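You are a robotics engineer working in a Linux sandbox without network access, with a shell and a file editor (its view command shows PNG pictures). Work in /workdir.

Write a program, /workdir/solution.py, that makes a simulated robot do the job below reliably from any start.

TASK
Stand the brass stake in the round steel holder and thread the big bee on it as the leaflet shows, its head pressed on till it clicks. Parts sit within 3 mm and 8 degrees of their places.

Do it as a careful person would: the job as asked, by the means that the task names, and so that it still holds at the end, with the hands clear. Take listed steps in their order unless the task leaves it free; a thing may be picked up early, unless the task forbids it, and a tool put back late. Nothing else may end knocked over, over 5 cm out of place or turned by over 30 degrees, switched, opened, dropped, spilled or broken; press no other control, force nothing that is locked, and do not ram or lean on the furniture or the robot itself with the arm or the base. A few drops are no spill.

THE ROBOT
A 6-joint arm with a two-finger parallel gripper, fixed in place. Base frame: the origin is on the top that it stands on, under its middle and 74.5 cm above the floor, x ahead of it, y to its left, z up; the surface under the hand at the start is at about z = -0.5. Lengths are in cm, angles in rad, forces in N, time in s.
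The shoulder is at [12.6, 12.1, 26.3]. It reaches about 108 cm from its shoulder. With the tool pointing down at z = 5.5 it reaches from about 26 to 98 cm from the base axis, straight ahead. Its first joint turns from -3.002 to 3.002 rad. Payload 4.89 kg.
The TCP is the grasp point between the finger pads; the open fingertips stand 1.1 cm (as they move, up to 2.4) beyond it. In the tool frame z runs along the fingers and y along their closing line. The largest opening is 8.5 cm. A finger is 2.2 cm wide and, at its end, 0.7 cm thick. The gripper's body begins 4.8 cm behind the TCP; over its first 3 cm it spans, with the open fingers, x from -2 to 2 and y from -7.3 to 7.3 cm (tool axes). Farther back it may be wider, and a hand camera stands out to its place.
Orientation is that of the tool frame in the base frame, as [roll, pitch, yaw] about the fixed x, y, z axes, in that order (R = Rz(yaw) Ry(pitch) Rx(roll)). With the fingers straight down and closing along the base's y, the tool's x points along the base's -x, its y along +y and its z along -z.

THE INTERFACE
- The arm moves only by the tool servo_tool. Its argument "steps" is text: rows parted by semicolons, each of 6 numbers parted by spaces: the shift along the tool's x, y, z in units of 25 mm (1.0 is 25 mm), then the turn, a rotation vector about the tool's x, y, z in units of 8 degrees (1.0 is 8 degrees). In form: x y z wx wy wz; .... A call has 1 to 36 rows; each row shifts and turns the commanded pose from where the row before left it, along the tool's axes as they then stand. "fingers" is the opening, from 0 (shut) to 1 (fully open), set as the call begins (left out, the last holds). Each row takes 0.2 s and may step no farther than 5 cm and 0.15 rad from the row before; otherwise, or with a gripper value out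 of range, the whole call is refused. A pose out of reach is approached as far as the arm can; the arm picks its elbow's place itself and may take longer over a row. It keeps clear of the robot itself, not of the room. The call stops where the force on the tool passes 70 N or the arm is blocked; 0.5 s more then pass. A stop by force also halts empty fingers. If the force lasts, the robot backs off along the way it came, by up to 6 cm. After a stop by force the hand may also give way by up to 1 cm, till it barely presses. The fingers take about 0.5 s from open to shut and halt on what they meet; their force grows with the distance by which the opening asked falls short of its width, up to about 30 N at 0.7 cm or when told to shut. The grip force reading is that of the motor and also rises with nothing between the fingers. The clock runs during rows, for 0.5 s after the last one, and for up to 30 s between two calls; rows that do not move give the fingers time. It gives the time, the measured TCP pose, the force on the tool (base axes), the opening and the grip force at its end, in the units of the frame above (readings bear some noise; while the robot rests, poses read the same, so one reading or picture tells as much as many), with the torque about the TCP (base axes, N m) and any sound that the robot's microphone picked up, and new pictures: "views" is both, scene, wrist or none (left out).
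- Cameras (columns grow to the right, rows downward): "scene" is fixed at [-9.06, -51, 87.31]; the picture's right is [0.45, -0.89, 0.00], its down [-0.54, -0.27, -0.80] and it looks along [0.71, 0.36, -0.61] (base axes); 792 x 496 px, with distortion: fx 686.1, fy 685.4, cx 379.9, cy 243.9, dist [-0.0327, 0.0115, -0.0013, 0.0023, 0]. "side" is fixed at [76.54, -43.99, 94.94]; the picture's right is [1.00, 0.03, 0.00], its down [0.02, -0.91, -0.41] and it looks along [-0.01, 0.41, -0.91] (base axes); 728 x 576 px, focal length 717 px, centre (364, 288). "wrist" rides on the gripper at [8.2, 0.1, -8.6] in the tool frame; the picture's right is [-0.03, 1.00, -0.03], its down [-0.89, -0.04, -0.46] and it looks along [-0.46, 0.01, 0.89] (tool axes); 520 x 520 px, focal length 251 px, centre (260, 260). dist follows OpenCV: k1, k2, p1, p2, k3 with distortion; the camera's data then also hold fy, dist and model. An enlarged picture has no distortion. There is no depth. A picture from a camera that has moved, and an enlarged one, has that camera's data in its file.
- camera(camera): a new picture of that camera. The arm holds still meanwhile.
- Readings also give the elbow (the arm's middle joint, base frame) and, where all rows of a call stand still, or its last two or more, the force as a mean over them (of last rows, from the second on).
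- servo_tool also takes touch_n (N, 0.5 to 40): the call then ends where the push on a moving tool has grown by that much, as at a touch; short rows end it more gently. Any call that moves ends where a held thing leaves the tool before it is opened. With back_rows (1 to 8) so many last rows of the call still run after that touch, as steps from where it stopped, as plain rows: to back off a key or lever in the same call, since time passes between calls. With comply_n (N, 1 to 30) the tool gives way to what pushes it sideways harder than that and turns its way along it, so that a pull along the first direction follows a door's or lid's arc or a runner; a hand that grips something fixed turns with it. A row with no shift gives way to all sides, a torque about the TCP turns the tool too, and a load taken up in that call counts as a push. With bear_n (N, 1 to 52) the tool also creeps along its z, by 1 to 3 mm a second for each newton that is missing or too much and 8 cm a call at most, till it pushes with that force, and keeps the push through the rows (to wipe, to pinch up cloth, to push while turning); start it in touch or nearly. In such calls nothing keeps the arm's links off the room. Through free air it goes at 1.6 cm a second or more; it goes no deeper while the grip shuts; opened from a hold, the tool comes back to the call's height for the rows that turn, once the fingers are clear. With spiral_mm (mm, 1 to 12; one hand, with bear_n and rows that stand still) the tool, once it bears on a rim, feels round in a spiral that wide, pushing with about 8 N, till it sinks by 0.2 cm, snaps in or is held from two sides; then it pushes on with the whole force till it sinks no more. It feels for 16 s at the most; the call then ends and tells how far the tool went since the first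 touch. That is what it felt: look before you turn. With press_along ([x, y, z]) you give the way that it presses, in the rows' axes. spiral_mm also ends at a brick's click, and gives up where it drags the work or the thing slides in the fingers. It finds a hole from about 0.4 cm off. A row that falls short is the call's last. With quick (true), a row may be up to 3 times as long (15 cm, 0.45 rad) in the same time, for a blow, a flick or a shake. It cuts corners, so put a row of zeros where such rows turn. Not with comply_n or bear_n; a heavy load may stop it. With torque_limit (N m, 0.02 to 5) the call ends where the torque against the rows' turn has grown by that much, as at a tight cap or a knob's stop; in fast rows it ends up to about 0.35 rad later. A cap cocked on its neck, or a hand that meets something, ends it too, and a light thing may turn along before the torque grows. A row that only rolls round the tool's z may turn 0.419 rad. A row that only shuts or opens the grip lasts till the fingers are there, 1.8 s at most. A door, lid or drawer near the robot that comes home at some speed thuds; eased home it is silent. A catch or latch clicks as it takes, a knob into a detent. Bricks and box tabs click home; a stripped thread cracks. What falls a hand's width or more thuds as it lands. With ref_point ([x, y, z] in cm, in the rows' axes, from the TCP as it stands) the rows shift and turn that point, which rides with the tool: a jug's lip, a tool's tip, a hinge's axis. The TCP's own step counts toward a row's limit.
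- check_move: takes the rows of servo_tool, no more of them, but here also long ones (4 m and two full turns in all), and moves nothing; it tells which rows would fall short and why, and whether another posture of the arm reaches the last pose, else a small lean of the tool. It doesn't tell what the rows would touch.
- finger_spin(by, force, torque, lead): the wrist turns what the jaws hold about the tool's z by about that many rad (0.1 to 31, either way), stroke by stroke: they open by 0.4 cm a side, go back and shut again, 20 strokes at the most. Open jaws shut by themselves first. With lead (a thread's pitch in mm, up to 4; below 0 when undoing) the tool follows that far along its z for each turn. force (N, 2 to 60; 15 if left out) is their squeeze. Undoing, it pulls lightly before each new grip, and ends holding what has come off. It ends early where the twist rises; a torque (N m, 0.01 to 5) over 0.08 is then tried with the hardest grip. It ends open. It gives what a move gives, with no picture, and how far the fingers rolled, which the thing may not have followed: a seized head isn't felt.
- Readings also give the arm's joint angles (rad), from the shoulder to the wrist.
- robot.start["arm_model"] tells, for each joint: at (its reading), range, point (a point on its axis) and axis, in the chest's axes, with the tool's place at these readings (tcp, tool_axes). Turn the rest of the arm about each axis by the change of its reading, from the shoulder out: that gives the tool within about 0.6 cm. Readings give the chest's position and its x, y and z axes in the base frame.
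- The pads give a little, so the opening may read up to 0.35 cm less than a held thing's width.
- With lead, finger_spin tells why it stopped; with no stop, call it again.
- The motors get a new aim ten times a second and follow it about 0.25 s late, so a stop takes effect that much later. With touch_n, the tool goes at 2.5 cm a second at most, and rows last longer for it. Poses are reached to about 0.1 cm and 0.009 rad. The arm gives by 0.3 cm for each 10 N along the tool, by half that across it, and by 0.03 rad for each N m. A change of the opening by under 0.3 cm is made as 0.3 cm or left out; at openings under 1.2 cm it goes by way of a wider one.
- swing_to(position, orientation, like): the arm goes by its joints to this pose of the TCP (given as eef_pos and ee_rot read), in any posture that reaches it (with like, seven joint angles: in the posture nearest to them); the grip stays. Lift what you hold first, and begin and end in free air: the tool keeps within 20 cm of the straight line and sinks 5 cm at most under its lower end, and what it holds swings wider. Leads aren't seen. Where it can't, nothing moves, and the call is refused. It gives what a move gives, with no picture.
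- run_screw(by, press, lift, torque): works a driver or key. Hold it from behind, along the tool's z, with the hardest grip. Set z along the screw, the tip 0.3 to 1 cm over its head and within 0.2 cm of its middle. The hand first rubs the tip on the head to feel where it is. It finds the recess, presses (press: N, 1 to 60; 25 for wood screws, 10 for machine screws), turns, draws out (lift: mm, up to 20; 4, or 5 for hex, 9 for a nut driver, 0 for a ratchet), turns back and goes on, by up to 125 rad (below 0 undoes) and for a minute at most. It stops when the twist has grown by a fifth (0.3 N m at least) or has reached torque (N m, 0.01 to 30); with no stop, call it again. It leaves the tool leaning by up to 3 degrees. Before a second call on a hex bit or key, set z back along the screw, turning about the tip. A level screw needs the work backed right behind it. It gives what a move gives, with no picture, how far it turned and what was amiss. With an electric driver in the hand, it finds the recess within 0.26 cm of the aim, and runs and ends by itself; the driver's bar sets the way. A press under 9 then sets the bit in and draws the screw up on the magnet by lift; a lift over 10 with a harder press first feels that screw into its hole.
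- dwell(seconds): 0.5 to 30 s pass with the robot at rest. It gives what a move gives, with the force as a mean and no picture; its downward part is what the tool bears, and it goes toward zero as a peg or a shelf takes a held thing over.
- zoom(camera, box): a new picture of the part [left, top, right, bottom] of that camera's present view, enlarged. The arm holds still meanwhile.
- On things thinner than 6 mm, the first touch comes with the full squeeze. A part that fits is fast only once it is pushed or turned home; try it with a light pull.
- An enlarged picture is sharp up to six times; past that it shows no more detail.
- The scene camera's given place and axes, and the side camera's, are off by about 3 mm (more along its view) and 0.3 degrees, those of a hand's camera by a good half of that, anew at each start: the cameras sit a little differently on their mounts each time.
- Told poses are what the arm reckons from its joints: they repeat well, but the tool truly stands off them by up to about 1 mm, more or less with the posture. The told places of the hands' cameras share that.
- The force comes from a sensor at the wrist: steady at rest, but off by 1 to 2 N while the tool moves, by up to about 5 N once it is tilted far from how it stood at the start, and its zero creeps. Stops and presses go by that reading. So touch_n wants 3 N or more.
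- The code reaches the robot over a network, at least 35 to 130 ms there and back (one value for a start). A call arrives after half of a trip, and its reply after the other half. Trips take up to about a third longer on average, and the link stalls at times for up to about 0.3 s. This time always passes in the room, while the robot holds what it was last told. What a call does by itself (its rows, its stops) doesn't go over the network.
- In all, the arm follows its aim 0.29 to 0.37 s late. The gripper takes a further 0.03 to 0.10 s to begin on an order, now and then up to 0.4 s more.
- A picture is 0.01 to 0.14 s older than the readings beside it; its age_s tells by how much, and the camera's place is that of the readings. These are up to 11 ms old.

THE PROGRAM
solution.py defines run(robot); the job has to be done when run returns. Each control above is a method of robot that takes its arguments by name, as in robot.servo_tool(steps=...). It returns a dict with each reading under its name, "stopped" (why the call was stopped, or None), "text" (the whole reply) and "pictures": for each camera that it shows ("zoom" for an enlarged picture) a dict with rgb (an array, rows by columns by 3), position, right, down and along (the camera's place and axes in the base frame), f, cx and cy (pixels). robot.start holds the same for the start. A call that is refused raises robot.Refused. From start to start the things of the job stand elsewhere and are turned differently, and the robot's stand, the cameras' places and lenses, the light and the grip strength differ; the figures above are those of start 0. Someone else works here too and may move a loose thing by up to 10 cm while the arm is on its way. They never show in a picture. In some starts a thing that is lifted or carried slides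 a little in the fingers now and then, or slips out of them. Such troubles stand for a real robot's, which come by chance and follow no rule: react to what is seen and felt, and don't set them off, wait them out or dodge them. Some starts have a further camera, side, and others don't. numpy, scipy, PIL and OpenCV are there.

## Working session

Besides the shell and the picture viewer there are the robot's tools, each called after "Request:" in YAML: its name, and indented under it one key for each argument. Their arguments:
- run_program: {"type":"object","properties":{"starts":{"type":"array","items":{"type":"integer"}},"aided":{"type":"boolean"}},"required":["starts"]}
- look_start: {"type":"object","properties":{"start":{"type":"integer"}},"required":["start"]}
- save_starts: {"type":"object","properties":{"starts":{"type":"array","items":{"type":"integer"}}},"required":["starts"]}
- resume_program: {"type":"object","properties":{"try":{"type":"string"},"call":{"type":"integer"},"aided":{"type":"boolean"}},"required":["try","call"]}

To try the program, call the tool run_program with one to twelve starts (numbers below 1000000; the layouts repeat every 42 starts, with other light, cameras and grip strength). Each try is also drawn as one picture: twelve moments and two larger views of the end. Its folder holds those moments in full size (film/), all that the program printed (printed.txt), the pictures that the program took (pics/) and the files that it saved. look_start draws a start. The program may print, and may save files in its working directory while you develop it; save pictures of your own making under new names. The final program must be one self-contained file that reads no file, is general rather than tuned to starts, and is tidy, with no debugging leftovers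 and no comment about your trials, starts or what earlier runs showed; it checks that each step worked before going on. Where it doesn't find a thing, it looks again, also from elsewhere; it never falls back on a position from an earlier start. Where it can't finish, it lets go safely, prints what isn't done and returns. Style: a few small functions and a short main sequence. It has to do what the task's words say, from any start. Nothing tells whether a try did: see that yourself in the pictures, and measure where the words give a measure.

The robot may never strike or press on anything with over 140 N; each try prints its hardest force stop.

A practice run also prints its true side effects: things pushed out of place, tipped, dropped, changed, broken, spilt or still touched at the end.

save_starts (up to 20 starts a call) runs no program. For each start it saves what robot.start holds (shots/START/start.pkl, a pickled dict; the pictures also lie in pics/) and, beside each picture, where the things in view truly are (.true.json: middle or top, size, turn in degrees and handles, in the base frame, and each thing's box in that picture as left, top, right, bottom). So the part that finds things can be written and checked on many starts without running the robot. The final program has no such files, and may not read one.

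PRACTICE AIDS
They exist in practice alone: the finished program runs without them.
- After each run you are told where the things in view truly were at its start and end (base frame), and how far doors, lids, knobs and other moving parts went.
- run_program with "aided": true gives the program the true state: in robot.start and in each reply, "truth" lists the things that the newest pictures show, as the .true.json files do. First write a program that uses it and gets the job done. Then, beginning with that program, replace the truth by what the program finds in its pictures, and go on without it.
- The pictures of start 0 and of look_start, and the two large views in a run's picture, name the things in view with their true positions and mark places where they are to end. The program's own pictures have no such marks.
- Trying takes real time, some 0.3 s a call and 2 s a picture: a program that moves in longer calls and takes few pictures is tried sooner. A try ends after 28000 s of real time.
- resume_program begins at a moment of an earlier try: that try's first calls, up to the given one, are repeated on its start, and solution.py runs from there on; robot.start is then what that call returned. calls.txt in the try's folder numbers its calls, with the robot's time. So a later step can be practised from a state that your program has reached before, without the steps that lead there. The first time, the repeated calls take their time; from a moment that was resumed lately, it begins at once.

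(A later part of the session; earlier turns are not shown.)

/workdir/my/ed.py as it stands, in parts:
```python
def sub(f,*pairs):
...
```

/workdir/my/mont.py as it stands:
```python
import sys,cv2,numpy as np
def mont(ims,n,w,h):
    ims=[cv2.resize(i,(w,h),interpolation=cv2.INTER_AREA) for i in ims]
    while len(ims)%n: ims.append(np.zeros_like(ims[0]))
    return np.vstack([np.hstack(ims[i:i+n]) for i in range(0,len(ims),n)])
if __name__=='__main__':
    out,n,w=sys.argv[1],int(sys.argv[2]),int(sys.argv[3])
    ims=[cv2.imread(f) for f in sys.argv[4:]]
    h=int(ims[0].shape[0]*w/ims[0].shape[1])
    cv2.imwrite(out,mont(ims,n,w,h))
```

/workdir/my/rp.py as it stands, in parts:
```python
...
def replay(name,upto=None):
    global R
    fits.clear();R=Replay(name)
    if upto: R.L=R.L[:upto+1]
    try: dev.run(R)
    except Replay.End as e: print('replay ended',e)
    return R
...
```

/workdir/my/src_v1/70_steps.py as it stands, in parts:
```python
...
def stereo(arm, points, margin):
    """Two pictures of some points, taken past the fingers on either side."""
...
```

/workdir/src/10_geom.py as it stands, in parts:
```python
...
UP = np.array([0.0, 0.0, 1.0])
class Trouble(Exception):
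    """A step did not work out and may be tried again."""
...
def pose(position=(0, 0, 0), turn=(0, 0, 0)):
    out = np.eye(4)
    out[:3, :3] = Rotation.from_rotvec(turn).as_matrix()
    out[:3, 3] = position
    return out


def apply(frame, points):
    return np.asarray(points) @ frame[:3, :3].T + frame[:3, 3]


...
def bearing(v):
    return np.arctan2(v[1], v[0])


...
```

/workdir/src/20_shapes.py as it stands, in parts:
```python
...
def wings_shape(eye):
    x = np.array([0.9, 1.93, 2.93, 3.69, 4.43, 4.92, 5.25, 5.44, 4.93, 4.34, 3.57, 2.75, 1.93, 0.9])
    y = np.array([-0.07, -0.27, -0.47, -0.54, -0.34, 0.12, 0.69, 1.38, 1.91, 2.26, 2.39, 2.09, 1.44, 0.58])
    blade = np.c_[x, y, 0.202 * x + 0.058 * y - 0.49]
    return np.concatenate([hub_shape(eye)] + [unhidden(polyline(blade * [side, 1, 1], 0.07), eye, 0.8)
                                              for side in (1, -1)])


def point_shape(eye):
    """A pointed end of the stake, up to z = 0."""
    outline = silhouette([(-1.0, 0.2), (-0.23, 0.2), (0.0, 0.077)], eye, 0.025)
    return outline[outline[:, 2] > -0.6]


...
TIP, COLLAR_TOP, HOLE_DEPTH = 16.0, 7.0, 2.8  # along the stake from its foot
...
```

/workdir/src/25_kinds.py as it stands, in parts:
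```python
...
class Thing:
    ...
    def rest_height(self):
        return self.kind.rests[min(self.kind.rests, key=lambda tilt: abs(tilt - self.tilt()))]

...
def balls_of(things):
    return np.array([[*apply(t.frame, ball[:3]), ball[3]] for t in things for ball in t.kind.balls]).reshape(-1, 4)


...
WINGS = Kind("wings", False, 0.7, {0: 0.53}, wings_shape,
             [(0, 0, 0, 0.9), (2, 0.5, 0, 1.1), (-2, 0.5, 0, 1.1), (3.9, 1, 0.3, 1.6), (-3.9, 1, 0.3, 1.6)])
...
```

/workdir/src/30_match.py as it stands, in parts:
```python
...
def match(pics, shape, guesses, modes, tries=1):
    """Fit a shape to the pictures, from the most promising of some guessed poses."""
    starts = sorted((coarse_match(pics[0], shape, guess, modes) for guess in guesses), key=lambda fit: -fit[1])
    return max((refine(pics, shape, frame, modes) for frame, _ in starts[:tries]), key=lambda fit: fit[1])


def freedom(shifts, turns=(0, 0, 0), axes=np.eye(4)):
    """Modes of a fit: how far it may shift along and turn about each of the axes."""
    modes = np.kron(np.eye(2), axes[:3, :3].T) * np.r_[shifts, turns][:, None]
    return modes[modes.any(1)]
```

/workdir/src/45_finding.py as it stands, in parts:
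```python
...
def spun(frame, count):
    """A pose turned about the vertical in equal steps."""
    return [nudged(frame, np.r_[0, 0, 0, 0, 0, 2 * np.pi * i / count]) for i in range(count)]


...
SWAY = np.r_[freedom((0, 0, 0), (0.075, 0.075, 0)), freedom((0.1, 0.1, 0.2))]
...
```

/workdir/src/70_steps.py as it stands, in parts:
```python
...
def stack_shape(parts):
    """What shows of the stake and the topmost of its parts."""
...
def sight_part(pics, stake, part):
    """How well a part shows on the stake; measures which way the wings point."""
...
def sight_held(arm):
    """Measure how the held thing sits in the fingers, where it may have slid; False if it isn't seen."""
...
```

```bash
cd /workdir; cat src/50_bench.py src/60_plan.py
```

```text
# ---------------------------------------------------------------- the table

CELL, MAP_REACH = 0.25, 135.0
MAP = np.moveaxis(np.mgrid[-MAP_REACH:MAP_REACH:CELL, -MAP_REACH:MAP_REACH:CELL, 0:1], 0, -1)[:, :, 0]


def table_bearing(table):
    """The direction in which the table stretches away from the arm."""
    out = MAP[table > 0] - SHOULDER * [1, 1, 0]
    out = out[abs(norm(out, axis=1) - 70) < 18]
    return bearing(np.median(unit(out), axis=0))


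def islands(table):
    """Middles and radii of the patches that the table surrounds, largest first."""
    solid = cv2.morphologyEx(1 - table, cv2.MORPH_CLOSE, np.ones((3, 3)))
    depth = cv2.GaussianBlur(CELL * cv2.distanceTransform(solid, cv2.DIST_L2, 5), (0, 0), 1)
    peaks = (depth == cv2.dilate(depth, np.ones((9, 9)))) & (depth > 0.45) & (depth < 5)
    found = sorted(zip(MAP[peaks], depth[peaks]), key=lambda p: -p[1])
    return [(spot, size) for spot, size in found if surrounded(table, spot, 1.3 * size + 0.8)]


def surrounded(table, spot, radius):
    return map_value(table, spot + circle(0, radius)).mean() > 0.55


def map_value(layer, points):
    cells = np.moveaxis(points[..., :2] + MAP_REACH, -1, 0) / CELL
    return ndimage.map_coordinates(layer, cells, order=0, mode="nearest")


def signed_distance(free):
    return CELL * (cv2.distanceTransform(free, cv2.DIST_L2, 5) - cv2.distanceTransform(1 - free, cv2.DIST_L2, 5))


class Bench:
    """What is known of the table: its height, the things on it and the room between them."""

    def __init__(self, arm):
        self.arm = arm
        self.height = -0.5
        scene = arm.robot.camera(camera="scene")["pictures"]["scene"]
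        self.bearing = table_bearing(self.from_above(scene, ground_masks(scene)[0]))
        self.things = []
        self.stake = None  # once it stands in the holder
        self.parts = []  # on the stake, with their poses in its frame
        self.room = self.bare = self.tone = None
        self.variations = itertools.cycle([(0, 0), (-7, -5), (3, 3)])

    def bee(self):
        return [self.stake] + [part.carried_by(self.stake.frame) for part in self.parts] if self.stake else []

    def socket(self):
        """The stake's frame, as it stands or is to stand in the holder."""
        return self.stake.frame if self.stake else socket_of(self.find(HOLDER))

    def loose(self):
        return [thing for thing in self.things if thing.kind is not STAKE]

    def in_the_end(self):
        """Balls round what will be in the way once the bee stands, wherever its wings point."""
        stake = Thing(STAKE, self.socket())
        return balls_of(self.loose() + [stake] + [Thing(WINGS, f) for f in spun(shifted(stake.frame, 12.8 * UP), 6)])

    def from_above(self, pic, mask, level=0.0):
        return sample(mask, project(pic, MAP + (self.height + level) * UP))

    def survey(self, sought=None):
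        """Look over the table from a few places, other ones each time."""
        self.things, bare, free = [], 0, 0
        more, aside = next(self.variations)
        for ahead, left, farthest in ((52, 0, 62), (70, -3, 80), (84, -8, 115), (84, 6, 115)):
            place = apply(pose((SHOULDER[0], 0, TRAVEL_HEIGHT), self.bearing * UP), (ahead + more, left + aside, 0))
            self.arm.travel(hand_pose(place, self.bearing + np.pi, -0.15), fingers=1.0)
            self.arm.calibrate()
            pic = self.arm.look(place, 100)
            table, floor = ground_masks(pic)
            bare, free = bare | self.from_above(pic, table), free | self.from_above(pic, table | floor)
            self.tone = table_tone(tones(pic))
            self.identify(self.from_above(pic, table, 1.0), ahead + more - 12, farthest, sought)
        self.bare, self.room = self.distances(bare), self.distances(free)

    def distances(self, area):
        """A map of the distance to the border of an area, in which known things count as part of it."""
        for x, y, _, radius in balls_of(self.things + self.bee()):
            area[np.hypot(MAP[..., 0] - x, MAP[..., 1] - y) < radius + 1] = 1
        return signed_distance(cv2.morphologyEx(area, cv2.MORPH_CLOSE, np.ones((5, 5))))

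    def identify(self, table, nearest, farthest, sought):
        for spot, size in islands(table):
            balls = balls_of(self.things)
            known = (cdist([spot[:2]], balls[:, :2]) < balls[:, 3]).any()
            if known or not nearest < norm((spot - SHOULDER)[:2]) < farthest:
                continue
            spot = spot + self.height * UP
            pic = self.arm.look(spot + UP, 9)
            thing = recognise(pic, spot, size, self.tone, sought)
            if thing and surrounded(table, thing.frame[:3, 3], thing.kind.radius + 1.2):
                self.things.append(thing)
                if thing.kind in (REST, HOLDER) and not self.stake:
                    self.things += stake_standing_in(pic, thing)
                elif thing.kind is HOLDER and 1 < norm((thing.frame - self.stake.frame)[:2, 3]) < 12:
                    self.stake.frame[:2, 3] = thing.frame[:2, 3]

    def known(self, kind):
        return sorted((thing for thing in self.things if thing.kind is kind), key=lambda thing: -thing.quality)

    def search(self, *kinds):
        for _ in range(3):
            if not all(map(self.known, kinds)):
                self.survey(next(kind for kind in kinds if not self.known(kind)))

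    def find(self, kind):
        self.search(kind)
        if not self.known(kind):
            raise Stuck(f"the {kind.name} is not to be found")
        return self.known(kind)[0]

    def free_spots(self):
        """A few roomy spots of the table within easy reach, the best first."""
        spots, balls = MAP[::6, ::6].reshape(-1, 3), np.r_[balls_of(self.things), self.in_the_end()]
        gaps = np.c_[map_value(self.bare, spots), cdist(spots[:, :2], balls[:, :2]) - balls[:, 3]].min(1)
        merit = np.minimum(gaps, 7) - 0.2 * np.maximum(abs(norm((spots - SHOULDER)[:, :2], axis=1) - 70) - 12, 0)
        for _ in range(4):
            best = merit.argmax()
            if gaps[best] > 3:
                yield spots[best]
            merit[norm(spots - spots[best], axis=1) < 8] = -np.inf

    def free_places(self, thing):
        """Poses in which a thing could rest as it does now, at the free spots."""
        balls, here = balls_of(self.things + self.bee()), thing.grip_point() * [1, 1, 0]
        places = [place for spot in self.free_spots() for place in pose(spot) @ YAWS[::6] @ shifted(thing.frame, -here)]
        return [place for place in places if self.gap(balls_of([Thing(thing.kind, place)]), balls) > 0.3]

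    def gap(self, balls, others):
        """The least gap between a set of balls and what stands on the table."""
        points, radii = balls[..., :3], balls[..., 3]
        above = points[..., 2] - radii - self.height
        # What was not recognised counts as 5 cm high and as rising inward like a leaflet's face.
        unknown = map_value(self.room, points) + np.where(above > 5, above / 2 + 0.4 * radii, 0)
        known = (cdist(points.reshape(-1, 3), others[:, :3]) - others[:, 3]).min(1, initial=99)
        return (np.minimum(unknown, known.reshape(above.shape)) - radii).min(-1)

    def clearance(self, tools, opening, others):
        """Per tool pose, the least gap between the robot and the table with what stands on it."""
        balls = robot_balls(tools, opening)
        return np.minimum(self.gap(balls, others), (balls[:, 6:, 2] - balls[:, 6:, 3]).min(1) - self.height)

    def stereo(self, start, back, aside, points):
        """Two pictures of some points, taken past the fingers on either side of a tool pose."""
        pics, shares = [], np.array([1, 0.75, 0.5, 0.25])
        for side in (aside, -aside):
            away = np.maximum(start[:3, :3] @ (-back, side, -1.5), (-99, -99, 1))
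            views = within_reach(np.array([shifted(start, share * away) for share in shares]), 0.4)
            room = self.clearance(views, self.arm.width, balls_of(self.things))
            self.arm.go(views[np.argmax(np.minimum(room, 0.5) + 0.1 * shares)])
            pics.append(self.arm.look(points, 2.6))
        return pics

    def look_again(self, thing):
        """Measure a thing's pose from close by; a bead may prove to lie another way up."""
        kind, balls = thing.kind, balls_of([thing])
        pic = self.arm.look(balls[:, :3], balls[:, 3].max() + 1.3)
        seen = locate(pic, kind, [thing.frame], (1, 1, 0.1 * (kind is HOLDER)))
        for tilt in kind.rests if kind in (TAIL, YELLOW, BLACK, BARREL) else ():
            spot = thing.frame[:3, 3] - thing.rest_height() * UP
            other = locate(pic, kind, resting_poses(kind, tilt, spot), (1, 1, 0))
            seen = other if other.quality > seen.quality + 0.1 else seen
        if seen.quality < 0.35:
            raise Trouble(f"the {kind.name} is no longer where it was seen")
        thing.frame = seen.frame

    def settle(self):
        for thing in self.things:
            thing.frame[2, 3] = self.height + thing.rest_height()


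# ---------------------------------------------------------------- choosing grasps

LEANS = np.radians([-60, -50, -40, -30, -20, -10, 0, 10, 20, 25, 30, 35, 40, 45, 50, 55, 60])
TURNS = np.radians(np.arange(0, 360, 10))


def skew(thing, turn):
    """How far from square the fingers meet a thing when they come from this side."""
    return round(abs(wrap(2 * turn)) / 2, 3) if thing.lies() or thing.kind is WINGS else 0.0


def opening_for(kind, askew=False):
    return min(2 * kind.radius + (5 if askew else 1.5), 8.5)


def grasp_pose(thing, turn, lean):
    """Tool pose that takes a thing from a side, with the pads' lower corners just above its underside."""
    kind, frame, centre = thing.kind, thing.frame, thing.grip_point()
    if thing.is_planted():
        return shifted(frame, centre - frame[:3, 3]) @ hand_pose((0, 0, 0), turn, lean)
    sin, cos = np.sin(abs(lean) + 1e-6), np.cos(lean)
    spare = 0.4 if kind is HEAD and not thing.lies() else 0.13  # the head may creep up while it is pressed on
    height = thing.rest_height() + centre[2] - frame[2, 3] - spare
    ahead = min(height * (cos / sin - sin / cos) / 2, (1.1 - height * sin) / cos)
    if thing.lies() and kind is not STAKE and sin > 0.45:
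        ahead = max(ahead, 2.2 * cos - kind.rests[0] + 0.1)  # once it is upright, the pads must not reach below it
    across, depth = ahead * cos + height * sin - 1.1, height * cos - ahead * sin
    facing = bearing(frame[:3, 2 if thing.lies() else 0])
    return (hand_pose(centre, facing + turn, lean)
            @ pose((-np.sign(lean) * across, 0, depth - fingertip(2 * kind.radius))))


def rating(bench, tools, opening, others):
    """How good tool poses are to work at and to rise from; minus infinity where they will not do."""
    _, spare, roll = posture(tools)
    lean = np.arccos(np.clip(-tools[:, 2, 2], -1, 1))
    score = 0.5 * np.minimum(spare - 2.5, 0) - lean ** 2 + 0.5 * np.minimum(tools[:, 2, 0], 0) - 0.05 * abs(roll)
    able = (spare > 0.4) & (abs(roll) < 2.98) & (lean < 1.2) & (abs(tools[:, 2, 1]) < 0.15)
    gap = np.min([bench.clearance(t, opening, others) for t in [tools[able]] + way_up(tools[able])], axis=0)
    score[able] += np.where(gap > 0, 3 * np.minimum(gap - 1, 0), -np.inf)
    return np.where(able, score, -np.inf)


def seat_level(bench, kind):
    """Where along the stake the next part belongs."""
    if kind in (STAKE, HEAD):
        return TIP if kind is HEAD else 0.0
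    return COLLAR_TOP + sum(2 * part.rest_height() for part in bench.parts) + kind.rests[0]


def seats(bench, kind):
    """The poses in the stake's frame that the next part may have; the head faces the way the wings do."""
    turns = [bearing(part.frame[:3, 0]) for part in bench.parts if part.kind is WINGS and kind is HEAD] or TURNS
    return np.array([pose(seat_level(bench, kind) * UP, turn * UP) for turn in turns])


def plan(bench, thing, early):
    """The way to grasp a thing next, and where to set it down if it cannot go straight to its seat.

    If it is too early to mount it, it will have to get there past the bee that stands by then.
    """
    leans = LEANS[LEANS <= 0] if thing.is_planted() else LEANS  # else the fingers would hide the stake's foot
    kind, ways = thing.kind, list(itertools.product(TURNS, leans))
    grips = inv(thing.frame) @ np.array([grasp_pose(thing, *way) for way in ways])
    skews = np.array([skew(thing, turn) for turn, _ in ways])
    square = np.where(skews > 0, -np.inf, 0)
    now = then = balls_of(bench.things + bench.bee())

    def rated(places, others, askew=False):
        return np.reshape([rating(bench, p @ grips, opening_for(kind, askew), others) for p in places], (-1, len(ways)))

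    if kind is STAKE or thing.tilt() < 15:
        there = square + rated(bench.socket() @ seats(bench, kind), balls_of(bench.loose()))
        stops, then = [None] * len(there), bench.in_the_end() if early else now
    else:
        stops = bench.free_places(Thing(kind, kind.resting(0 if thing.lies() else 87, bench.height * UP)))
        there = square + rated(stops, now)
    scores = there + rated([thing.frame], then)
    if scores.max(initial=-np.inf) < -5 and not thing.is_planted():
        here = np.maximum(square + rated([thing.frame], now), rated([thing.frame], now, askew=True) - 4 * skews)
        here[:, skews > {WINGS: 0.55, HEAD: 1.6}.get(kind, 1.1)] = -np.inf
        handier = bench.free_places(thing)
        onward = (rated(handier, then) + there.max(0, initial=-np.inf)).max(1, keepdims=True)
        stops, scores = stops + handier, np.r_[scores, here + rated(handier, now) + onward - 1]
    if not np.isfinite(scores).any():
        return None, None
    stop, way = np.unravel_index(scores.argmax(), scores.shape)
    return ways[way], stops[stop]
```

```bash
cd /workdir; cat src/70_steps.py; cat my/build.sh my/rec.py
```

```text
# ---------------------------------------------------------------- checking by sight

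def stack_shape(parts):
    """What shows of the stake and the topmost of its parts."""
    if not parts:
        return stake_top_shape
    top = parts[-1]
    shape = placed(hub_shape if top.kind is WINGS else top.kind.shape, top.frame)
    if top.kind is HEAD:
        return shape
    return together(shape, rod_shape(top.frame[2, 3] + top.rest_height(), TIP - 0.3), tip_shape)


def sight_part(pics, stake, part):
    """How well a part shows on the stake; measures which way the wings point."""
    frame = stake.frame @ part.frame
    wobble = freedom((0.05, 0.05, 0.05), (0.1, 0.1, 0.3 * (part.kind is WINGS)), frame)[::-1]
    guesses = frame @ np.array(spun(np.eye(4), 12 if part.kind is WINGS else 1))
    seen, quality = match(pics, part.kind.shape, guesses, wobble)
    if part.kind is WINGS and quality > 0.35:
        part.frame = pose(part.frame[:3, 3], bearing((inv(stake.frame) @ seen)[:3, 0]) * UP)
    return quality


def sight_stake(bench, stake, parts=()):
    """Measure how the stake stands, and see that the topmost of its parts sits in its place."""
    shown = [part for part in parts if part.kind is WINGS or part is parts[-1]]
    points = apply(stake.frame, np.r_[[TIP * UP], balls_of(shown)[:, :3] if parts else [COLLAR_TOP * UP]])
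    start = bench.arm.tool
    for back, aside in ((2, 5.5), (5, 8)):
        pics = bench.stereo(start, back, aside, points)
        frame, quality = match(pics, stack_shape(parts), [stake.frame], SWAY)
        if quality > 0.35 and abs(frame[2, 3] - stake.rest_height() - bench.height) < 0.4:
            stake.frame = frame
            if all(sight_part(pics, stake, part) > 0.3 for part in shown):
                return
    raise Trouble(f"the {parts[-1].kind.name if parts else 'stake'} is not seen in its place")


def sight_held(arm):
    """Measure how the held thing sits in the fingers, where it may have slid; False if it isn't seen."""
    kind, pivot = arm.held.kind, arm.tool @ pose(1.5 * UP)
    thing = arm.held.carried_by(arm.tool)
    pics = [arm.look(balls[:, :3], 2.8) for balls in np.array_split(balls_of([thing]), 1 + (kind is STAKE))]
    shape = placed(kind.shape, inv(pivot) @ thing.frame)
    swivel = 0.25 * (kind in (WINGS, HEAD)) * thing.frame[:3, 2]
    swivel = [np.r_[np.cross(swivel, (pivot - thing.frame)[:3, 3]), swivel]]
    in_place = match(pics, shape, [pivot], np.r_[swivel, freedom((0.1, 0.1, 0), (0.02, 0.03, 0.02), pivot)[[1, 0, 2, 3, 4]]])
    slides = [pivot @ pose(z * UP, (0, turn, 0)) for z in np.arange(-0.6, 1, 0.3) for turn in np.arange(-0.3, 0.31, 0.1)]
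    modes = freedom((0.7, 0.1, 0.3), (0.02, 0.06, 0.02), pivot)[[0, 4, 1, 2, 3, 5]]
    slid = match(pics, shape, slides, np.r_[modes, swivel], tries=4)
    seen, quality = slid if slid[1] > in_place[1] + 0.12 else in_place
    if quality > 0.35:
        arm.held.frame = inv(arm.tool) @ seen @ inv(pivot) @ thing.frame
    return quality > 0.35


# ---------------------------------------------------------------- steps

def best_pose(bench, tools, opening, others):
    scores = rating(bench, np.array(tools), opening, balls_of(others))
    if not np.isfinite(scores).any():
        raise Trouble("there is no room for the hand")
    return scores.argmax()


def feel_table(bench):
    """Take the table's height from the things on it, then more closely from a light touch."""
    arm = bench.arm
    spots = list(bench.free_spots())
    bench.height = np.median([thing.frame[2, 3] - thing.rest_height() for thing in bench.things])
    tools = [hand_pose(spot + (bench.height + fingertip(2)) * UP, turn, 0) for spot in spots for turn in TURNS]
    tool = tools[best_pose(bench, tools, 2, bench.things)]
    arm.travel(shifted(tool, 1.5 * UP), fingers=2 / 8.5)
    if not arm.move(shifted(tool, -UP), step=0.12, touch_n=4):
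        bench.height = arm.tool[2, 3] - fingertip(arm.width)


def approach(bench, thing, way):
    """Go above a thing and measure it; False if it turns out to need another grasp."""
    planned = grasp_pose(thing, *way)
    bench.arm.travel(shifted(planned, 5 * UP), fingers=opening_for(thing.kind, skew(thing, way[0])) / 8.5)
    if thing.is_planted():
        sight_stake(bench, thing)
    else:
        bench.look_again(thing)
    needed = grasp_pose(thing, *way)
    return norm((needed - planned)[:3, :3]) < 0.2 and posture(needed)[1] > 0.25


def pick(arm, thing, way):
    """Take hold of a thing from above it, and lift it."""
    kind, goal, askew = thing.kind, grasp_pose(thing, *way), skew(thing, way[0])
    arm.go(shifted(goal, (5 if kind is STAKE else 3.5) * UP))
    if not arm.move(goal, touch_n=5) and norm((arm.tool - goal)[:3, 3]) > 0.25:
        raise Trouble(f"the fingers met something on their way to the {kind.name}")
    arm.grip(0)
    if arm.width < kind.radius or abs(arm.width - 2 * kind.radius) > (2 if askew else 0.3):
        arm.grip(max(opening_for(kind, askew), arm.width + 0.5))
        raise Trouble(f"the fingers missed the {kind.name}")
    off_centre = apply(inv(arm.tool), thing.grip_point()) * [0, 1, 0]
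    arm.held, arm.taken_from = thing.carried_by(pose(-off_centre) @ inv(arm.tool)), thing.frame
    arm.go(shifted(arm.tool, 3.5 * (thing.frame[:3, 2] if thing.is_planted() else UP)), step=1.0)


def put_down(arm, place):
    """Set the held thing down and rise from it; gives the thing as it was left."""
    arm.travel(shifted(arm.holding(place), 4 * UP))
    sight_held(arm)
    arm.go(shifted(arm.holding(place), 3 * UP))
    arm.move(arm.holding(place), touch_n=4)
    thing = arm.release()
    arm.go(*way_up(arm.tool)[:1], step=1.0)
    return Thing(thing.kind, place)


def fetch(bench, thing, early=False):
    """Get a part into the fingers so that it can be mounted, setting it down on the way if need be.

    If it is too early for that, only stand it where it can be reached when its turn comes.
    """
    bench.settle()
    bench.things.remove(thing)
    for _ in range(6):
        way, stop = plan(bench, thing, early)
        if early and stop is None:
            return bench.things.append(thing)
        if way is None:
            break
        if approach(bench, thing, way):
            pick(bench.arm, thing, way)
            if stop is None:
                return None
            thing = put_down(bench.arm, stop)
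    raise Trouble(f"no grasp suits the {thing.kind.name}")


def lay_out(bench, kinds):
    """Before the bee is in the way, see that the parts still to come are upright and within reach."""
    for kind in dict.fromkeys(kinds):
        for thing in bench.known(kind)[:kinds.count(kind)]:
            fetch(bench, thing, early=True)


def press(arm, home, axis):
    """Push the head down the axis bit by bit, till it has clicked and bears, or the tool is home without that."""
    unloaded, arm.clicked = arm.reply["wrist_force"][2], False
    arm.move(home, touch_n=4)
    for _ in range(40):
        push, left = arm.reply["wrist_force"][2] - unloaded, (arm.tool - home)[:3, 3] @ axis
        if (push > 9 or left < -0.6) if arm.clicked else (push > 48 or left < 0.1):
            break
        arm.move(shifted(home, (left - 0.15) * axis))
    arm.move(shifted(arm.tool, 0.04 * max(push, 0) * axis))


def insert(bench, seat):
    """Bring the held part over its seat, lower it in and let it go."""
    arm, kind = bench.arm, bench.arm.held.kind
    entry = HOLE_DEPTH if kind is STAKE else TIP + kind.rests[0] - seat[2, 3]

    def above(height):
        return arm.holding(bench.socket() @ shifted(seat, height * UP))

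    arm.travel(above(entry + 1.5))
    for attempt in range(5):
        if bench.stake:
            sight_stake(bench, bench.stake, bench.parts)
        else:
            bench.look_again(bench.find(HOLDER))
        if not sight_held(arm):
            raise Trouble(f"the {kind.name} sits badly in the fingers")
        aside = 0.2 * heading(2.1 * attempt) * (attempt > 1)
        arm.go(above(entry + 1.5), shifted(above(entry + 0.4), aside))
        if kind is HEAD:
            press(arm, above(0), bench.socket()[:3, 2])
        else:  # no deeper than keeps the stake's tip off the palm
            arm.move(shifted(above(max(entry - 6, 0.12)), aside), touch_n=4)
        clear = above(entry + 2)
        if (above(entry) - arm.tool)[2, 3] > (0.6 if kind is HEAD else 1.2):
            arm.release()
            return arm.go(clear)
        arm.go(clear)
    raise Trouble(f"the {kind.name} does not go into its place")


def press_from_above(bench, head):
    """Press a head that is only partly on, with the fingertips on either side of its feelers."""
    arm = bench.arm
    sight_stake(bench, bench.stake, [head.carried_by(pose(0.5 * UP))])
    crown = bench.stake.frame @ head.frame @ pose(1.1 * UP)
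    homes = crown @ [hand_pose((0, 0, 0), turn + off, lean) @ pose((0.9 * np.sign(lean), 0, -fingertip(1)))
                     for turn in (0, np.pi) for off in (0, -0.15, 0.15) for lean in LEANS]
    home = homes[best_pose(bench, homes, 1, bench.things)]
    arm.travel(shifted(home, 2.5 * UP), fingers=1 / 8.5)
    press(arm, shifted(home, -0.4 * crown[:3, 2]), crown[:3, 2])
    arm.go(shifted(home, 2.5 * UP), fingers=opening_for(HEAD) / 8.5)
    if not arm.clicked:
        raise Stuck("the head does not click")


def mount(bench, kind):
    """Fetch the next part, put it in its place and see that it sits there."""
    arm = bench.arm
    fetch(bench, bench.find(kind))
    options = seats(bench, kind)
    part = Thing(kind, options[best_pose(bench, arm.holding(bench.socket() @ options), opening_for(kind), bench.things)])
    insert(bench, part.frame)
    if kind is HEAD and not arm.clicked:
        press_from_above(bench, part)
    stake = bench.stake or Thing(STAKE, bench.socket())
    parts = [] if kind is STAKE else bench.parts + [part]
    sight_stake(bench, stake, parts)
    bench.stake, bench.parts = stake, parts


def clear_hands(arm):
    if arm.held:
        put_down(arm, arm.taken_from)
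    arm.go(*way_up(arm.tool))


def keep_trying(bench, kind, *later):
    """Mount a part; after a mishap, put it back, look over the table again and start anew."""
    for attempt in range(7):
        try:
            if attempt:
                clear_hands(bench.arm)
                bench.survey(kind)
            if not bench.parts:
                bench.search(kind, *later, *([] if bench.stake else [HOLDER]))
                lay_out(bench, later)
            return mount(bench, kind)
        except (Trouble, bench.arm.robot.Refused) as trouble:
            print(f"Setback: {trouble}.")
    raise Stuck(f"the {kind.name} could not be put in its place")


def run(robot):
    arm, to_do = Arm(robot), list(LEAFLET_ORDER)
    try:
        bench = Bench(arm)
        bench.survey()
        feel_table(bench)
        while to_do:
            keep_trying(bench, *to_do)
            del to_do[0]
    except (Stuck, Trouble, robot.Refused) as reason:
        print(f"Not done: {reason}. Not in place: {', '.join(kind.name for kind in to_do)}.")
    with suppress(Trouble, robot.Refused):
        clear_hands(arm)
#!/bin/bash
# usage: build.sh [extra files]
cd /workdir; cat src/*.py "$@" > solution.py; python -m py_compile solution.py && wc -l solution.py


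import pickle, traceback, io, contextlib
np.set_printoptions(precision=2,suppress=True,linewidth=200)
class Recorder:
    def __init__(s,robot):
        s.r=robot; s.Refused=robot.Refused; s.log=[]; s.start=s.keep('start',{},robot.start)
    def keep(s,name,kw,reply):
        slim={k:v for k,v in reply.items() if k!='pictures'}
        slim['pictures']={c:{k:v for k,v in p.items() if k!='rgb'} for c,p in (reply.get('pictures') or {}).items()}
        s.log.append((name,kw,slim)); s.truth=reply.get('truth')
        return {k:v for k,v in reply.items() if k!='truth'}
    def __getattr__(s,name):
        return lambda **kw: s.keep(name,kw,getattr(s.r,name)(**kw))
plain_run=run
def run(robot):
    rec=Recorder(robot)
    try: plain_run(rec)
    finally: pickle.dump(rec.log,open('rec.pkl','wb'))
```

```bash
cd /workdir/my; ls; ls ../runs | tail -12; cat rp.py dev.py multi.py calls.py; python err.py '020_*' -q 2>&1 | tail -80
```

```text
a.png
b.png
ba.py
base.py
build.sh
calls.py
cam0.npy
cams.npy
dev.py
e.txt
ed.py
err.py
last.py
m_scene_0.png
m_scene_12.png
m_scene_24.png
m_side_0.png
m_side_12.png
m_side_24.png
m_wrist_0.png
m_wrist_12.png
m_wrist_24.png
mont.py
multi.py
plantest.py
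rec.py
rp.py
src_v1
t1.py
t2.py
t3.py
t4.py
t5.py
t6.py
t7.py
why.py
x0.py
x1.py
x2.py
019_start12
019_start13
019_start14
019_start4
019_start5
019_start9
020_start1
020_start14
020_start5
020_start50001
020_start6
020_start7
"""replay: rp.py RUN [from_call to_call] -> fits overlay in a.png"""
import dev,sys,inspect,warnings
warnings.simplefilter('ignore')
from dev import *
fits=[];benches=[];R=None
_refine=dev.refine
def refine2(pics,shape,frame,modes):
    F,q=_refine(pics,shape,frame,modes)
    st=[];f=sys._getframe(1)
    while f and len(st)<6: st.append(f.f_code.co_name);f=f.f_back
    fits.append(dict(i=R.i,who=[s for s in st if s not in('match','locate','<listcomp>','<genexpr>')][0],pics=[{k:v for k,v in p.items() if isinstance(k,str)} for p in pics],shape=shape,F=F,q=q,truth=R.truth,G=frame));return F,q
dev.refine=refine2
_init=dev.Bench.__init__
def init2(s,*a): benches.append(s);_init(s,*a)
dev.Bench.__init__=init2
def replay(name,upto=None):
    global R
    fits.clear();R=Replay(name)
    if upto: R.L=R.L[:upto+1]
    try: dev.run(R)
    except Replay.End as e: print('replay ended',e)
    return R
def showmap(b,f='b.png'):
    im=np.dstack([np.uint8(np.where(b.room>0,200,np.clip(120+8*b.room,0,255)))]*3)
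    for x,y,z,r in balls_of(b.things+b.bee()): cv2.circle(im,(int((y+MAP_REACH)/CELL),int((x+MAP_REACH)/CELL)),int(r/CELL),(0,0,255),1)
    c=(SHOULDER+70*heading(b.bearing)+MAP_REACH)/CELL
    return cv2.getRectSubPix(im,(420,420),(c[1],c[0]))
if __name__=='__main__':
    lo,hi=(int(sys.argv[2]),int(sys.argv[3])) if len(sys.argv)>2 else (0,9999)
    replay(sys.argv[1],hi);ims=[]
    for f in fits:
        if lo<=f['i']<=hi and (f['who'] not in('recognise','calibrate') or 'all' in sys.argv):
            for p in f['pics']:
                im=draw(p,f['shape'],f['F']);cv2.putText(im,'%d %s %.2f'%(f['i'],f['who'],f['q']),(5,30),0,1,(255,0,0),2);ims.append(im)
    n=8 if len(ims)>15 else 5 if len(ims)>4 else len(ims);w=min(1900//n,400)
    cv2.imwrite('a.png',mont(ims,n,w,w));cv2.imwrite('b.png',showmap(benches[-1]))
import glob,pickle,json,os,sys,time
for f in sorted(glob.glob('/workdir/src/*.py')): exec(compile(open(f).read(),f,'exec'))
np.set_printoptions(precision=3,suppress=True,linewidth=200)
from mont import mont
def draw(pic,shape,frame,im=None,col=(0,0,255),k=1):
    if im is None: im=cv2.resize(pic['rgb'][...,::-1].copy(),None,fx=k,fy=k,interpolation=cv2.INTER_CUBIC)
    for p in seen_outline(pic,shape,frame)[1]: cv2.circle(im,tuple(np.round(((p+.5)*k-.5)*16).astype(int)),16,col,-1,cv2.LINE_AA,4)
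    return im
def tool_of(d):
    T=np.eye(4);T[:3,:3]=Rotation.from_euler('xyz',d['ee_rot']).as_matrix();T[:3,3]=d['eef_pos'];return T
def oldlog(r):
    L=pickle.load(open(glob.glob(f'/workdir/runs/{r:03d}_*/log.pkl')[0],'rb'))
    for e in L:
        T=np.eye(4);T[:3,:3]=e['R'];T[:3,3]=e['pos'];e['T']=T
    return L
def truth(s):
    out={}
    for f in glob.glob(f'/workdir/shots/{s}/pics/*.true.json'):
        for t in json.load(open(f))['things']: out[(t['name'],tuple(t['centre']))]=t
    return list(out.values())
def start(s): return pickle.load(open(f'/workdir/shots/{s}/start.pkl','rb'))
def load(run):
    d=glob.glob(f'/workdir/runs/{run}')[0]; L=pickle.load(open(d+'/rec.pkl','rb'))
    for name,kw,r in L:
        for c,p in r['pictures'].items(): p['dir']=d
    Z=sorted(glob.glob(d+'/pics/*_zoom.png'),key=lambda f:int(os.path.basename(f).split('_')[0])); zs=[r['pictures']['zoom'] for n,k,r in L if n=='zoom']
    for p,f in zip(zs,Z[len(Z)-len(zs):]): p['rgb']=cv2.imread(f)[...,::-1].copy(); p['file']=f
    for c,p in L[0][2]['pictures'].items(): p['rgb']=cv2.imread(sorted(glob.glob(d+f'/pics/*_{c}.png'))[0])[...,::-1].copy()
    for n,k,r in L:
        if n=='camera':
            for c,p in r['pictures'].items(): p['rgb']=cv2.imread(sorted(glob.glob(d+f'/pics/*_{c}.png'))[0])[...,::-1].copy()
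    return L
class Replay:
    class Refused(Exception): pass
    class End(BaseException): pass
    def __init__(s,run): s.L=load(run); s.i=0; s.start=s.L[0][2]; s.truth=s.start.get('truth')
    def __getattr__(s,name):
        def f(**kw):
            s.i+=1
            if s.i>=len(s.L) or s.L[s.i][0]!=name: raise s.End(f'{s.i} {name}')
            if s.L[s.i][2]['pictures']: s.truth=s.L[s.i][2].get('truth')
            return s.L[s.i][2]
        return f
def hand_angles(tool):
    return wrap(bearing(tool[:3, 1]) + np.pi / 2), np.arctan2(tool[2, 0], -tool[2, 2])


"""multi.py RUN:lo:hi ... -> fits overlay"""
import rp
from rp import *
ims=[]
for a in sys.argv[1:]:
    r,lo,hi,*w=a.split(':');lo=int(lo);hi=int(hi);replay(r,hi)
    for f in fits:
        if lo<=f['i']<=hi and (f['who'] in w if w else f['who'] not in('recognise','calibrate','stake_standing_in')):
            for p in f['pics']:
                im=draw(p,f['shape'],f['F']);cv2.putText(im,'%s %d %s %.2f'%(r[9:],f['i'],f['who'],f['q']),(5,30),0,1,(255,0,0),2);ims.append(im)
n=8 if len(ims)>18 else 6 if len(ims)>15 else 5 if len(ims)>4 else len(ims);w=min(1900//n,450)
cv2.imwrite('a.png',mont(ims,n,w,w))
import sys,pickle,glob,numpy as np
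L=pickle.load(open(glob.glob(f'/workdir/runs/{sys.argv[1]}')[0]+'/rec.pkl','rb'))
for i in range(int(sys.argv[2]),min(len(L),int(sys.argv[3])+1)):
    n,k,r=L[i]
    if 'eef_pos' in r: print(i,r['clock'],k.get('steps','').count(';')+1,{a:round(b,2) for a,b in k.items() if a!='steps'} or '',r['eef_pos'],r['wrist_force'],r['grip_width'],r.get('heard',''),(r['stopped'] or '')[:90])
    else: print(i,n,[(t['name'][-9:],t['centre'],t['yaw'],t['tilt']) for t in r.get('truth') or [] if len(sys.argv)>4 and any(a in t['name'] for a in sys.argv[4:])] or '')
== 020_start1
height err 0.01 survey -0.10 1.0
Setback: the wings slipped out of the fingers.
Setback: the fingers met something on their way to the wings.
Setback: the head is not seen in its place.
Not done: the head is not to be found. Not in place: head.
== 020_start14
height err -0.08 survey -0.06 1.1
== 020_start5
height err -0.00 survey 0.00 0.5
Setback: the stake slipped out of the fingers.
Setback: the barrel bead is not seen in its place.
Setback: the head is not seen in its place.
Not done: the head is not to be found. Not in place: head.
== 020_start50001
height err 0.01 survey -0.06 0.8
Setback: the head slipped out of the fingers.
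Setback: the yellow flat bead is no longer where it was seen.
Setback: the head slipped out of the fingers.
Setback: the fingers missed the head.
== 020_start6
height err -0.01 survey -0.02 0.9
Setback: the head slipped out of the fingers.
== 020_start7
height err -0.04 survey -0.08 0.8
   top barrel bead 12 xy rms 0.07 max 0.10@7:222 z -0.02+-0.06 q 0.74 min 0.61@1:289
   top black flat bead 12 xy rms 0.07 max 0.12@7:143 z -0.04+-0.06 q 0.69 min 0.53@50001:244
   top head 4 xy rms 0.07 max 0.11@14:262 z -0.12+-0.03 q 0.71 min 0.65@50001:442
   top tail bead 12 xy rms 0.07 max 0.13@7:99 z -0.04+-0.03 q 0.67 min 0.51@1:91
   top wings 12 xy rms 0.07 max 0.14@7:200 z -0.04+-0.08 q 0.68 min 0.53@1:267
   top yellow flat bead 24 xy rms 0.08 max 0.17@7:165 z -0.00+-0.07 q 0.70 min 0.48@1:245
held barrel bead 6 xy rms 0.06 max 0.09@7:201 z -0.02+-0.06 q 0.87 min 0.85@14:223
held black flat bead 6 xy rms 0.08 max 0.13@7:135 z -0.03+-0.04 q 0.80 min 0.61@50001:236
held head 18 xy rms 0.18 max 0.51@5:65 z -0.08+-0.10 q 0.64 min 0.12@14:51
held stake 6 xy rms 0.07 max 0.13@1:61 z 0.01+-0.06 q 0.69 min 0.59@6:118
held tail bead 8 xy rms 0.05 max 0.08@7:91 z 0.04+-0.04 q 0.56 min 0.05@5:183
held wings 7 xy rms 0.06 max 0.10@1:246 z -0.04+-0.04 q 0.74 min 0.70@7:179
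held yellow flat bead 12 xy rms 0.06 max 0.10@7:113 z -0.00+-0.06 q 0.65 min 0.03@5:205
look barrel bead 6 xy rms 0.05 max 0.07@5:282 z -0.02+-0.03 q 0.17 min 0.10@7:190
look black flat bead 6 xy rms 0.05 max 0.08@1:116 z -0.02+-0.04 q 0.13 min 0.04@50001:225
look head 24 xy rms 0.07 max 0.16@7:43 z -0.01+-0.05 q 0.75 min 0.63@50001:317
look holder 6 xy rms 0.06 max 0.09@1:59 z -0.02+-0.03 q 0.80 min 0.72@5:159
look tail bead 6 xy rms 0.06 max 0.08@1:72 z -0.02+-0.03 q 0.26 min 0.20@5:172
look wings 9 xy rms 0.07 max 0.16@1:208 z -0.00+-0.05 q 0.81 min 0.79@1:235
look yellow flat bead 12 xy rms 0.06 max 0.10@1:94 z -0.02+-0.04 q 0.12 min 0.05@7:102
sight stake 97 xy rms 0.11 max 0.26@7:209 z -0.02+-0.06 q 0.68 min 0.45@1:267
```

```bash
cd /workdir/my; cat > lf.py <<'E'
"""lf.py RUN who... : list fits"""
import rp
from rp import *
replay(sys.argv[1])
lo=int(sys.argv[2])
for f in fits:
    if f['i']>=lo and f['who'] in sys.argv[3:]: print(f['i'],f['who'],'%.2f'%f['q'],f['F'][:3,3])
E
python lf.py 020_start1 280 sight_stake sight_part; python lf.py 020_start5 280 sight_stake sight_part
```

```text
Setback: the wings slipped out of the fingers.
Setback: the fingers met something on their way to the wings.
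Setback: the head is not seen in its place.
Not done: the head is not to be found. Not in place: head.
289 sight_stake 0.57 [73.823 -6.146  0.186]
289 sight_part 0.32 [74.247 -6.238 13.055]
289 sight_part 0.61 [74.358 -6.295 14.344]
309 sight_stake 0.51 [73.831 -6.133  0.155]
309 sight_part 0.27 [74.281 -6.197 12.991]
313 sight_stake 0.45 [73.837 -6.109  0.219]
313 sight_part 0.21 [74.266 -6.205 13.05 ]
Setback: the stake slipped out of the fingers.
Setback: the barrel bead is not seen in its place.
Setback: the head is not seen in its place.
Not done: the head is not to be found. Not in place: head.
292 sight_stake 0.46 [88.819 12.301 -0.167]
292 sight_part 0.63 [89.271 12.583 12.742]
301 sight_stake 0.63 [88.799 12.345 -0.058]
301 sight_part 0.35 [89.277 12.604 12.756]
301 sight_part 0.64 [89.309 12.689 14.091]
314 sight_stake 0.54 [88.886 12.351 -0.089]
314 sight_part 0.25 [89.286 12.614 12.772]
318 sight_stake 0.69 [88.894 12.411 -0.07 ]
318 sight_part 0.28 [89.314 12.618 12.765]
366 sight_stake 0.69 [88.961 12.42  -0.041]
366 sight_part 0.31 [89.329 12.591 12.805]
366 sight_part 0.79 [89.389 12.672 14.121]
386 sight_stake 0.52 [88.986 12.434 -0.056]
386 sight_part 0.28 [89.245 12.649 12.789]
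390 sight_stake 0.59 [89.042 12.393 -0.088]
390 sight_part 0.24 [89.238 12.683 12.766]
```

```bash
cd /workdir/my; python multi.py 020_start1:289:313:sight_part,sight_stake 020_start1:289:313:sight_part:sight_stake 020_start5:386:390:sight_part:sight_stake >/dev/null; echo
```

```text
(no output)
```

View /workdir/my/a.png

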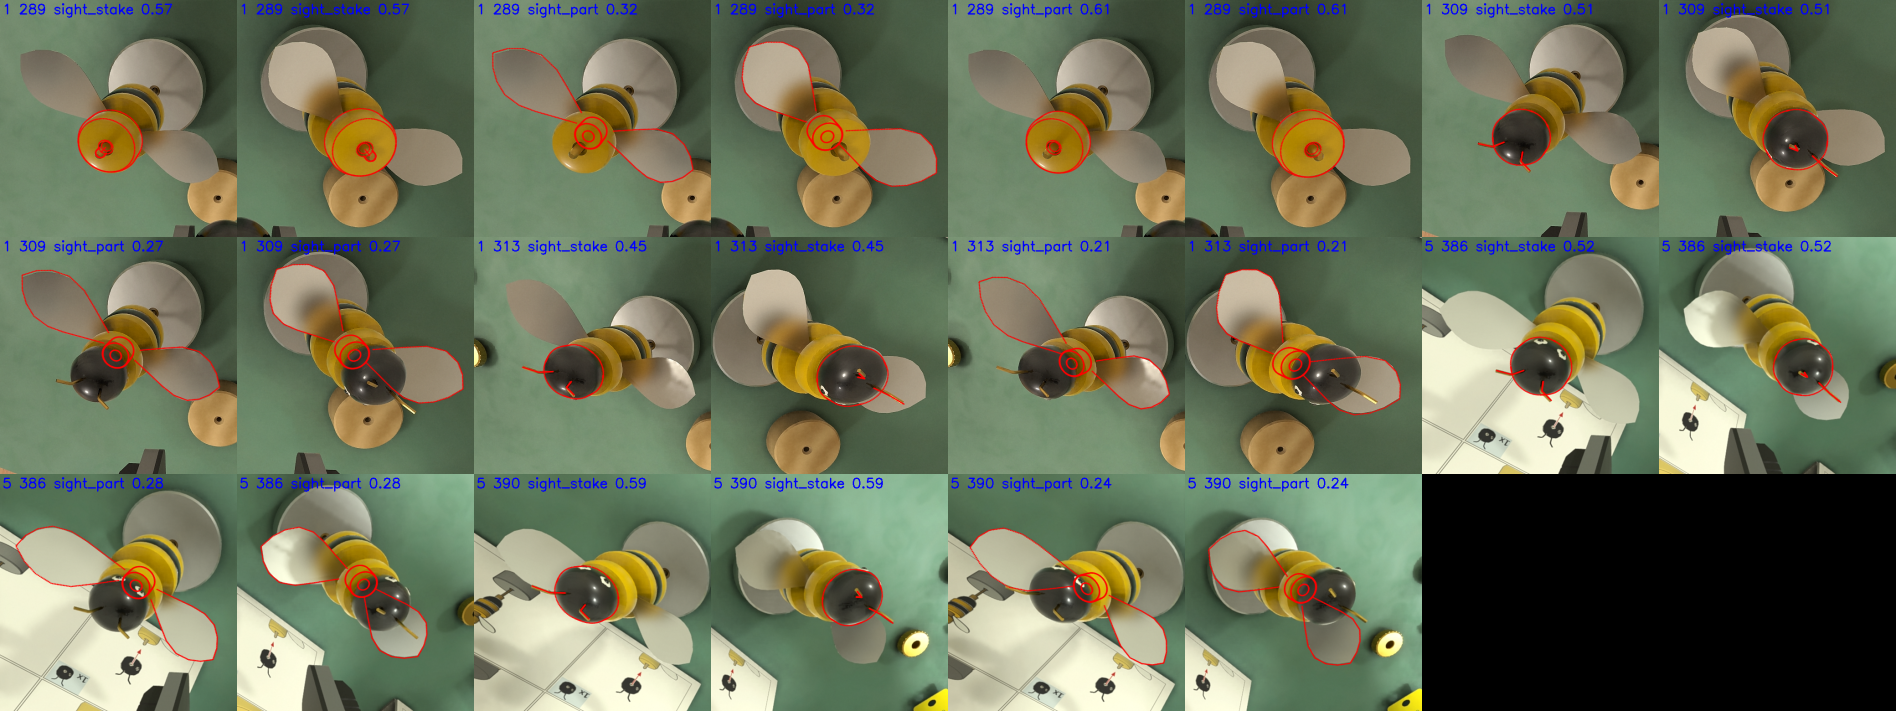

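```bash
cd /workdir/my; cat ed.py; cat > e1.py <<'E'
from ed import sub
sub('20_shapes','''def point_shape(eye):''','''def wing_ends_shape(eye):
    outline = wings_shape(eye)
    return outline[abs(outline[:, 0]) > 2.9]


def point_shape(eye):''')
sub('70_steps',('def sight_part(','def sight_held('),'''def sight_part(pics, stake, part):
    """How well a part shows on the stake; measures which way the wings point."""
    frame, winged = stake.frame @ part.frame, part.kind is WINGS
    wobble = freedom((0.05, 0.05, 0.05), (0.1, 0.1, 0.3 * winged), frame)[::-1]
    guesses = frame @ np.array(spun(np.eye(4), 12 if winged else 1))
    seen, quality = match(pics, wing_ends_shape if winged else part.kind.shape, guesses, wobble, tries=3)
    if winged and quality > 0.3:
        part.frame = pose(part.frame[:3, 3], bearing((inv(stake.frame) @ seen)[:3, 0]) * UP)
    return quality


def sight_stake(bench, stake, parts=()):
    """Measure how the stake stands, and see that the topmost of its parts sits in its place."""
    shown = [part for part in parts if part.kind is WINGS or part is parts[-1]]
    points = apply(stake.frame, np.r_[[TIP * UP], balls_of(shown)[:, :3] if parts else [COLLAR_TOP * UP]])
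    start = bench.arm.tool
    for back, aside in ((2, 5.5), (5, 8)):
        pics = bench.stereo(start, back, aside, points)
        frame, quality = match(pics, stack_shape(parts), [stake.frame], SWAY)
        if quality > 0.35 and abs(frame[2, 3] - stake.rest_height() - bench.height) < 0.4:
            stake.frame = frame
            qualities = [quality] + [sight_part(pics, stake, part) for part in shown]
            if qualities[-1] > 0.3:
                return
    raise Trouble(f"the {parts[-1].kind.name if parts else 'stake'} is not seen in its place")


''')
E
python e1.py; grep -n "def sight_held" -B4 ../src/70_steps.py; for s in 1 5 6 7 14 50001; do echo == $s; python lf.py 020_start$s 0 sight_part | awk '{printf "%s:%s ", $1,$3}'; echo; done
```

```text
def sub(f,*pairs):
    p='/workdir/src/'+f+'.py';s=open(p).read()
    for a,b in zip(pairs[::2],pairs[1::2]):
        if isinstance(a,tuple):
            i=s.index(a[0]);j=s.index(a[1],i) if a[1] else len(s);s=s[:i]+b+s[j:]
        else:
            assert s.count(a)==1,(s.count(a),a);s=s.replace(a,b)
    open(p,'w').write(s)
37-                return
38-    raise Trouble(f"the {parts[-1].kind.name if parts else 'stake'} is not seen in its place")
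39-
40-
41:def sight_held(arm):
== 1
Setback::wings Setback::fingers 91:0.51 104:0.55 113:0.59 126:0.62 135:0.62 148:0.57 157:0.56 245:0.48 254:0.84 254:0.42 254:0.43 267:0.69 267:0.30 267:0.40 276:0.83 276:0.40 276:0.20 276:0.70 289:0.65 289:0.34 289:0.36 289:0.63 309:0.62 309:0.31 309:0.41 309:0.52 
== 5
Setback::stake replay:315 191:0.56 204:0.71 213:0.81 226:0.71 235:0.76 248:0.63 257:0.79 270:0.60 279:0.89 279:0.42 279:0.49 292:0.78 292:0.40 292:0.45 301:0.87 301:0.41 301:0.44 301:0.63 314:0.68 314:0.39 314:0.47 314:0.61 
== 6
Setback::head 148:0.68 161:0.67 170:0.76 183:0.78 192:0.71 205:0.71 214:0.76 227:0.65 236:0.96 236:0.50 236:0.50 249:0.91 249:0.43 249:0.48 258:0.96 258:0.50 258:0.45 258:0.78 271:0.96 271:0.51 271:0.53 271:0.81 291:0.94 291:0.55 291:0.48 291:0.69 
== 7
99:0.78 112:0.76 121:0.69 134:0.65 143:0.71 156:0.71 165:0.77 178:0.75 187:0.98 187:0.54 187:0.08 200:0.97 200:0.53 200:0.07 209:0.84 209:0.54 209:0.26 209:0.79 222:0.98 222:0.55 222:0.32 222:0.74 242:0.84 242:0.54 242:0.09 242:0.75 
== 14
117:0.75 130:0.73 139:0.80 152:0.82 161:0.79 174:0.78 183:0.82 196:0.65 205:0.93 205:0.51 205:0.01 222:0.86 222:0.48 222:0.07 231:0.83 231:0.41 231:0.30 231:0.81 244:0.92 244:0.45 244:0.47 244:0.82 262:0.91 262:0.47 262:0.46 262:0.75 
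== 50001
Setback::head Setback::yellow replay:312 170:0.54 213:0.76 222:0.69 235:0.64 244:0.53 257:0.75 266:0.75 279:0.73 288:0.89 288:0.51 288:0.22 301:0.97 301:0.57 301:0.21 310:0.89 310:0.54 310:0.13 310:0.76 
```

```bash
cd /workdir/my; ./build.sh my/rec.py
```

```text
1154 solution.py
```

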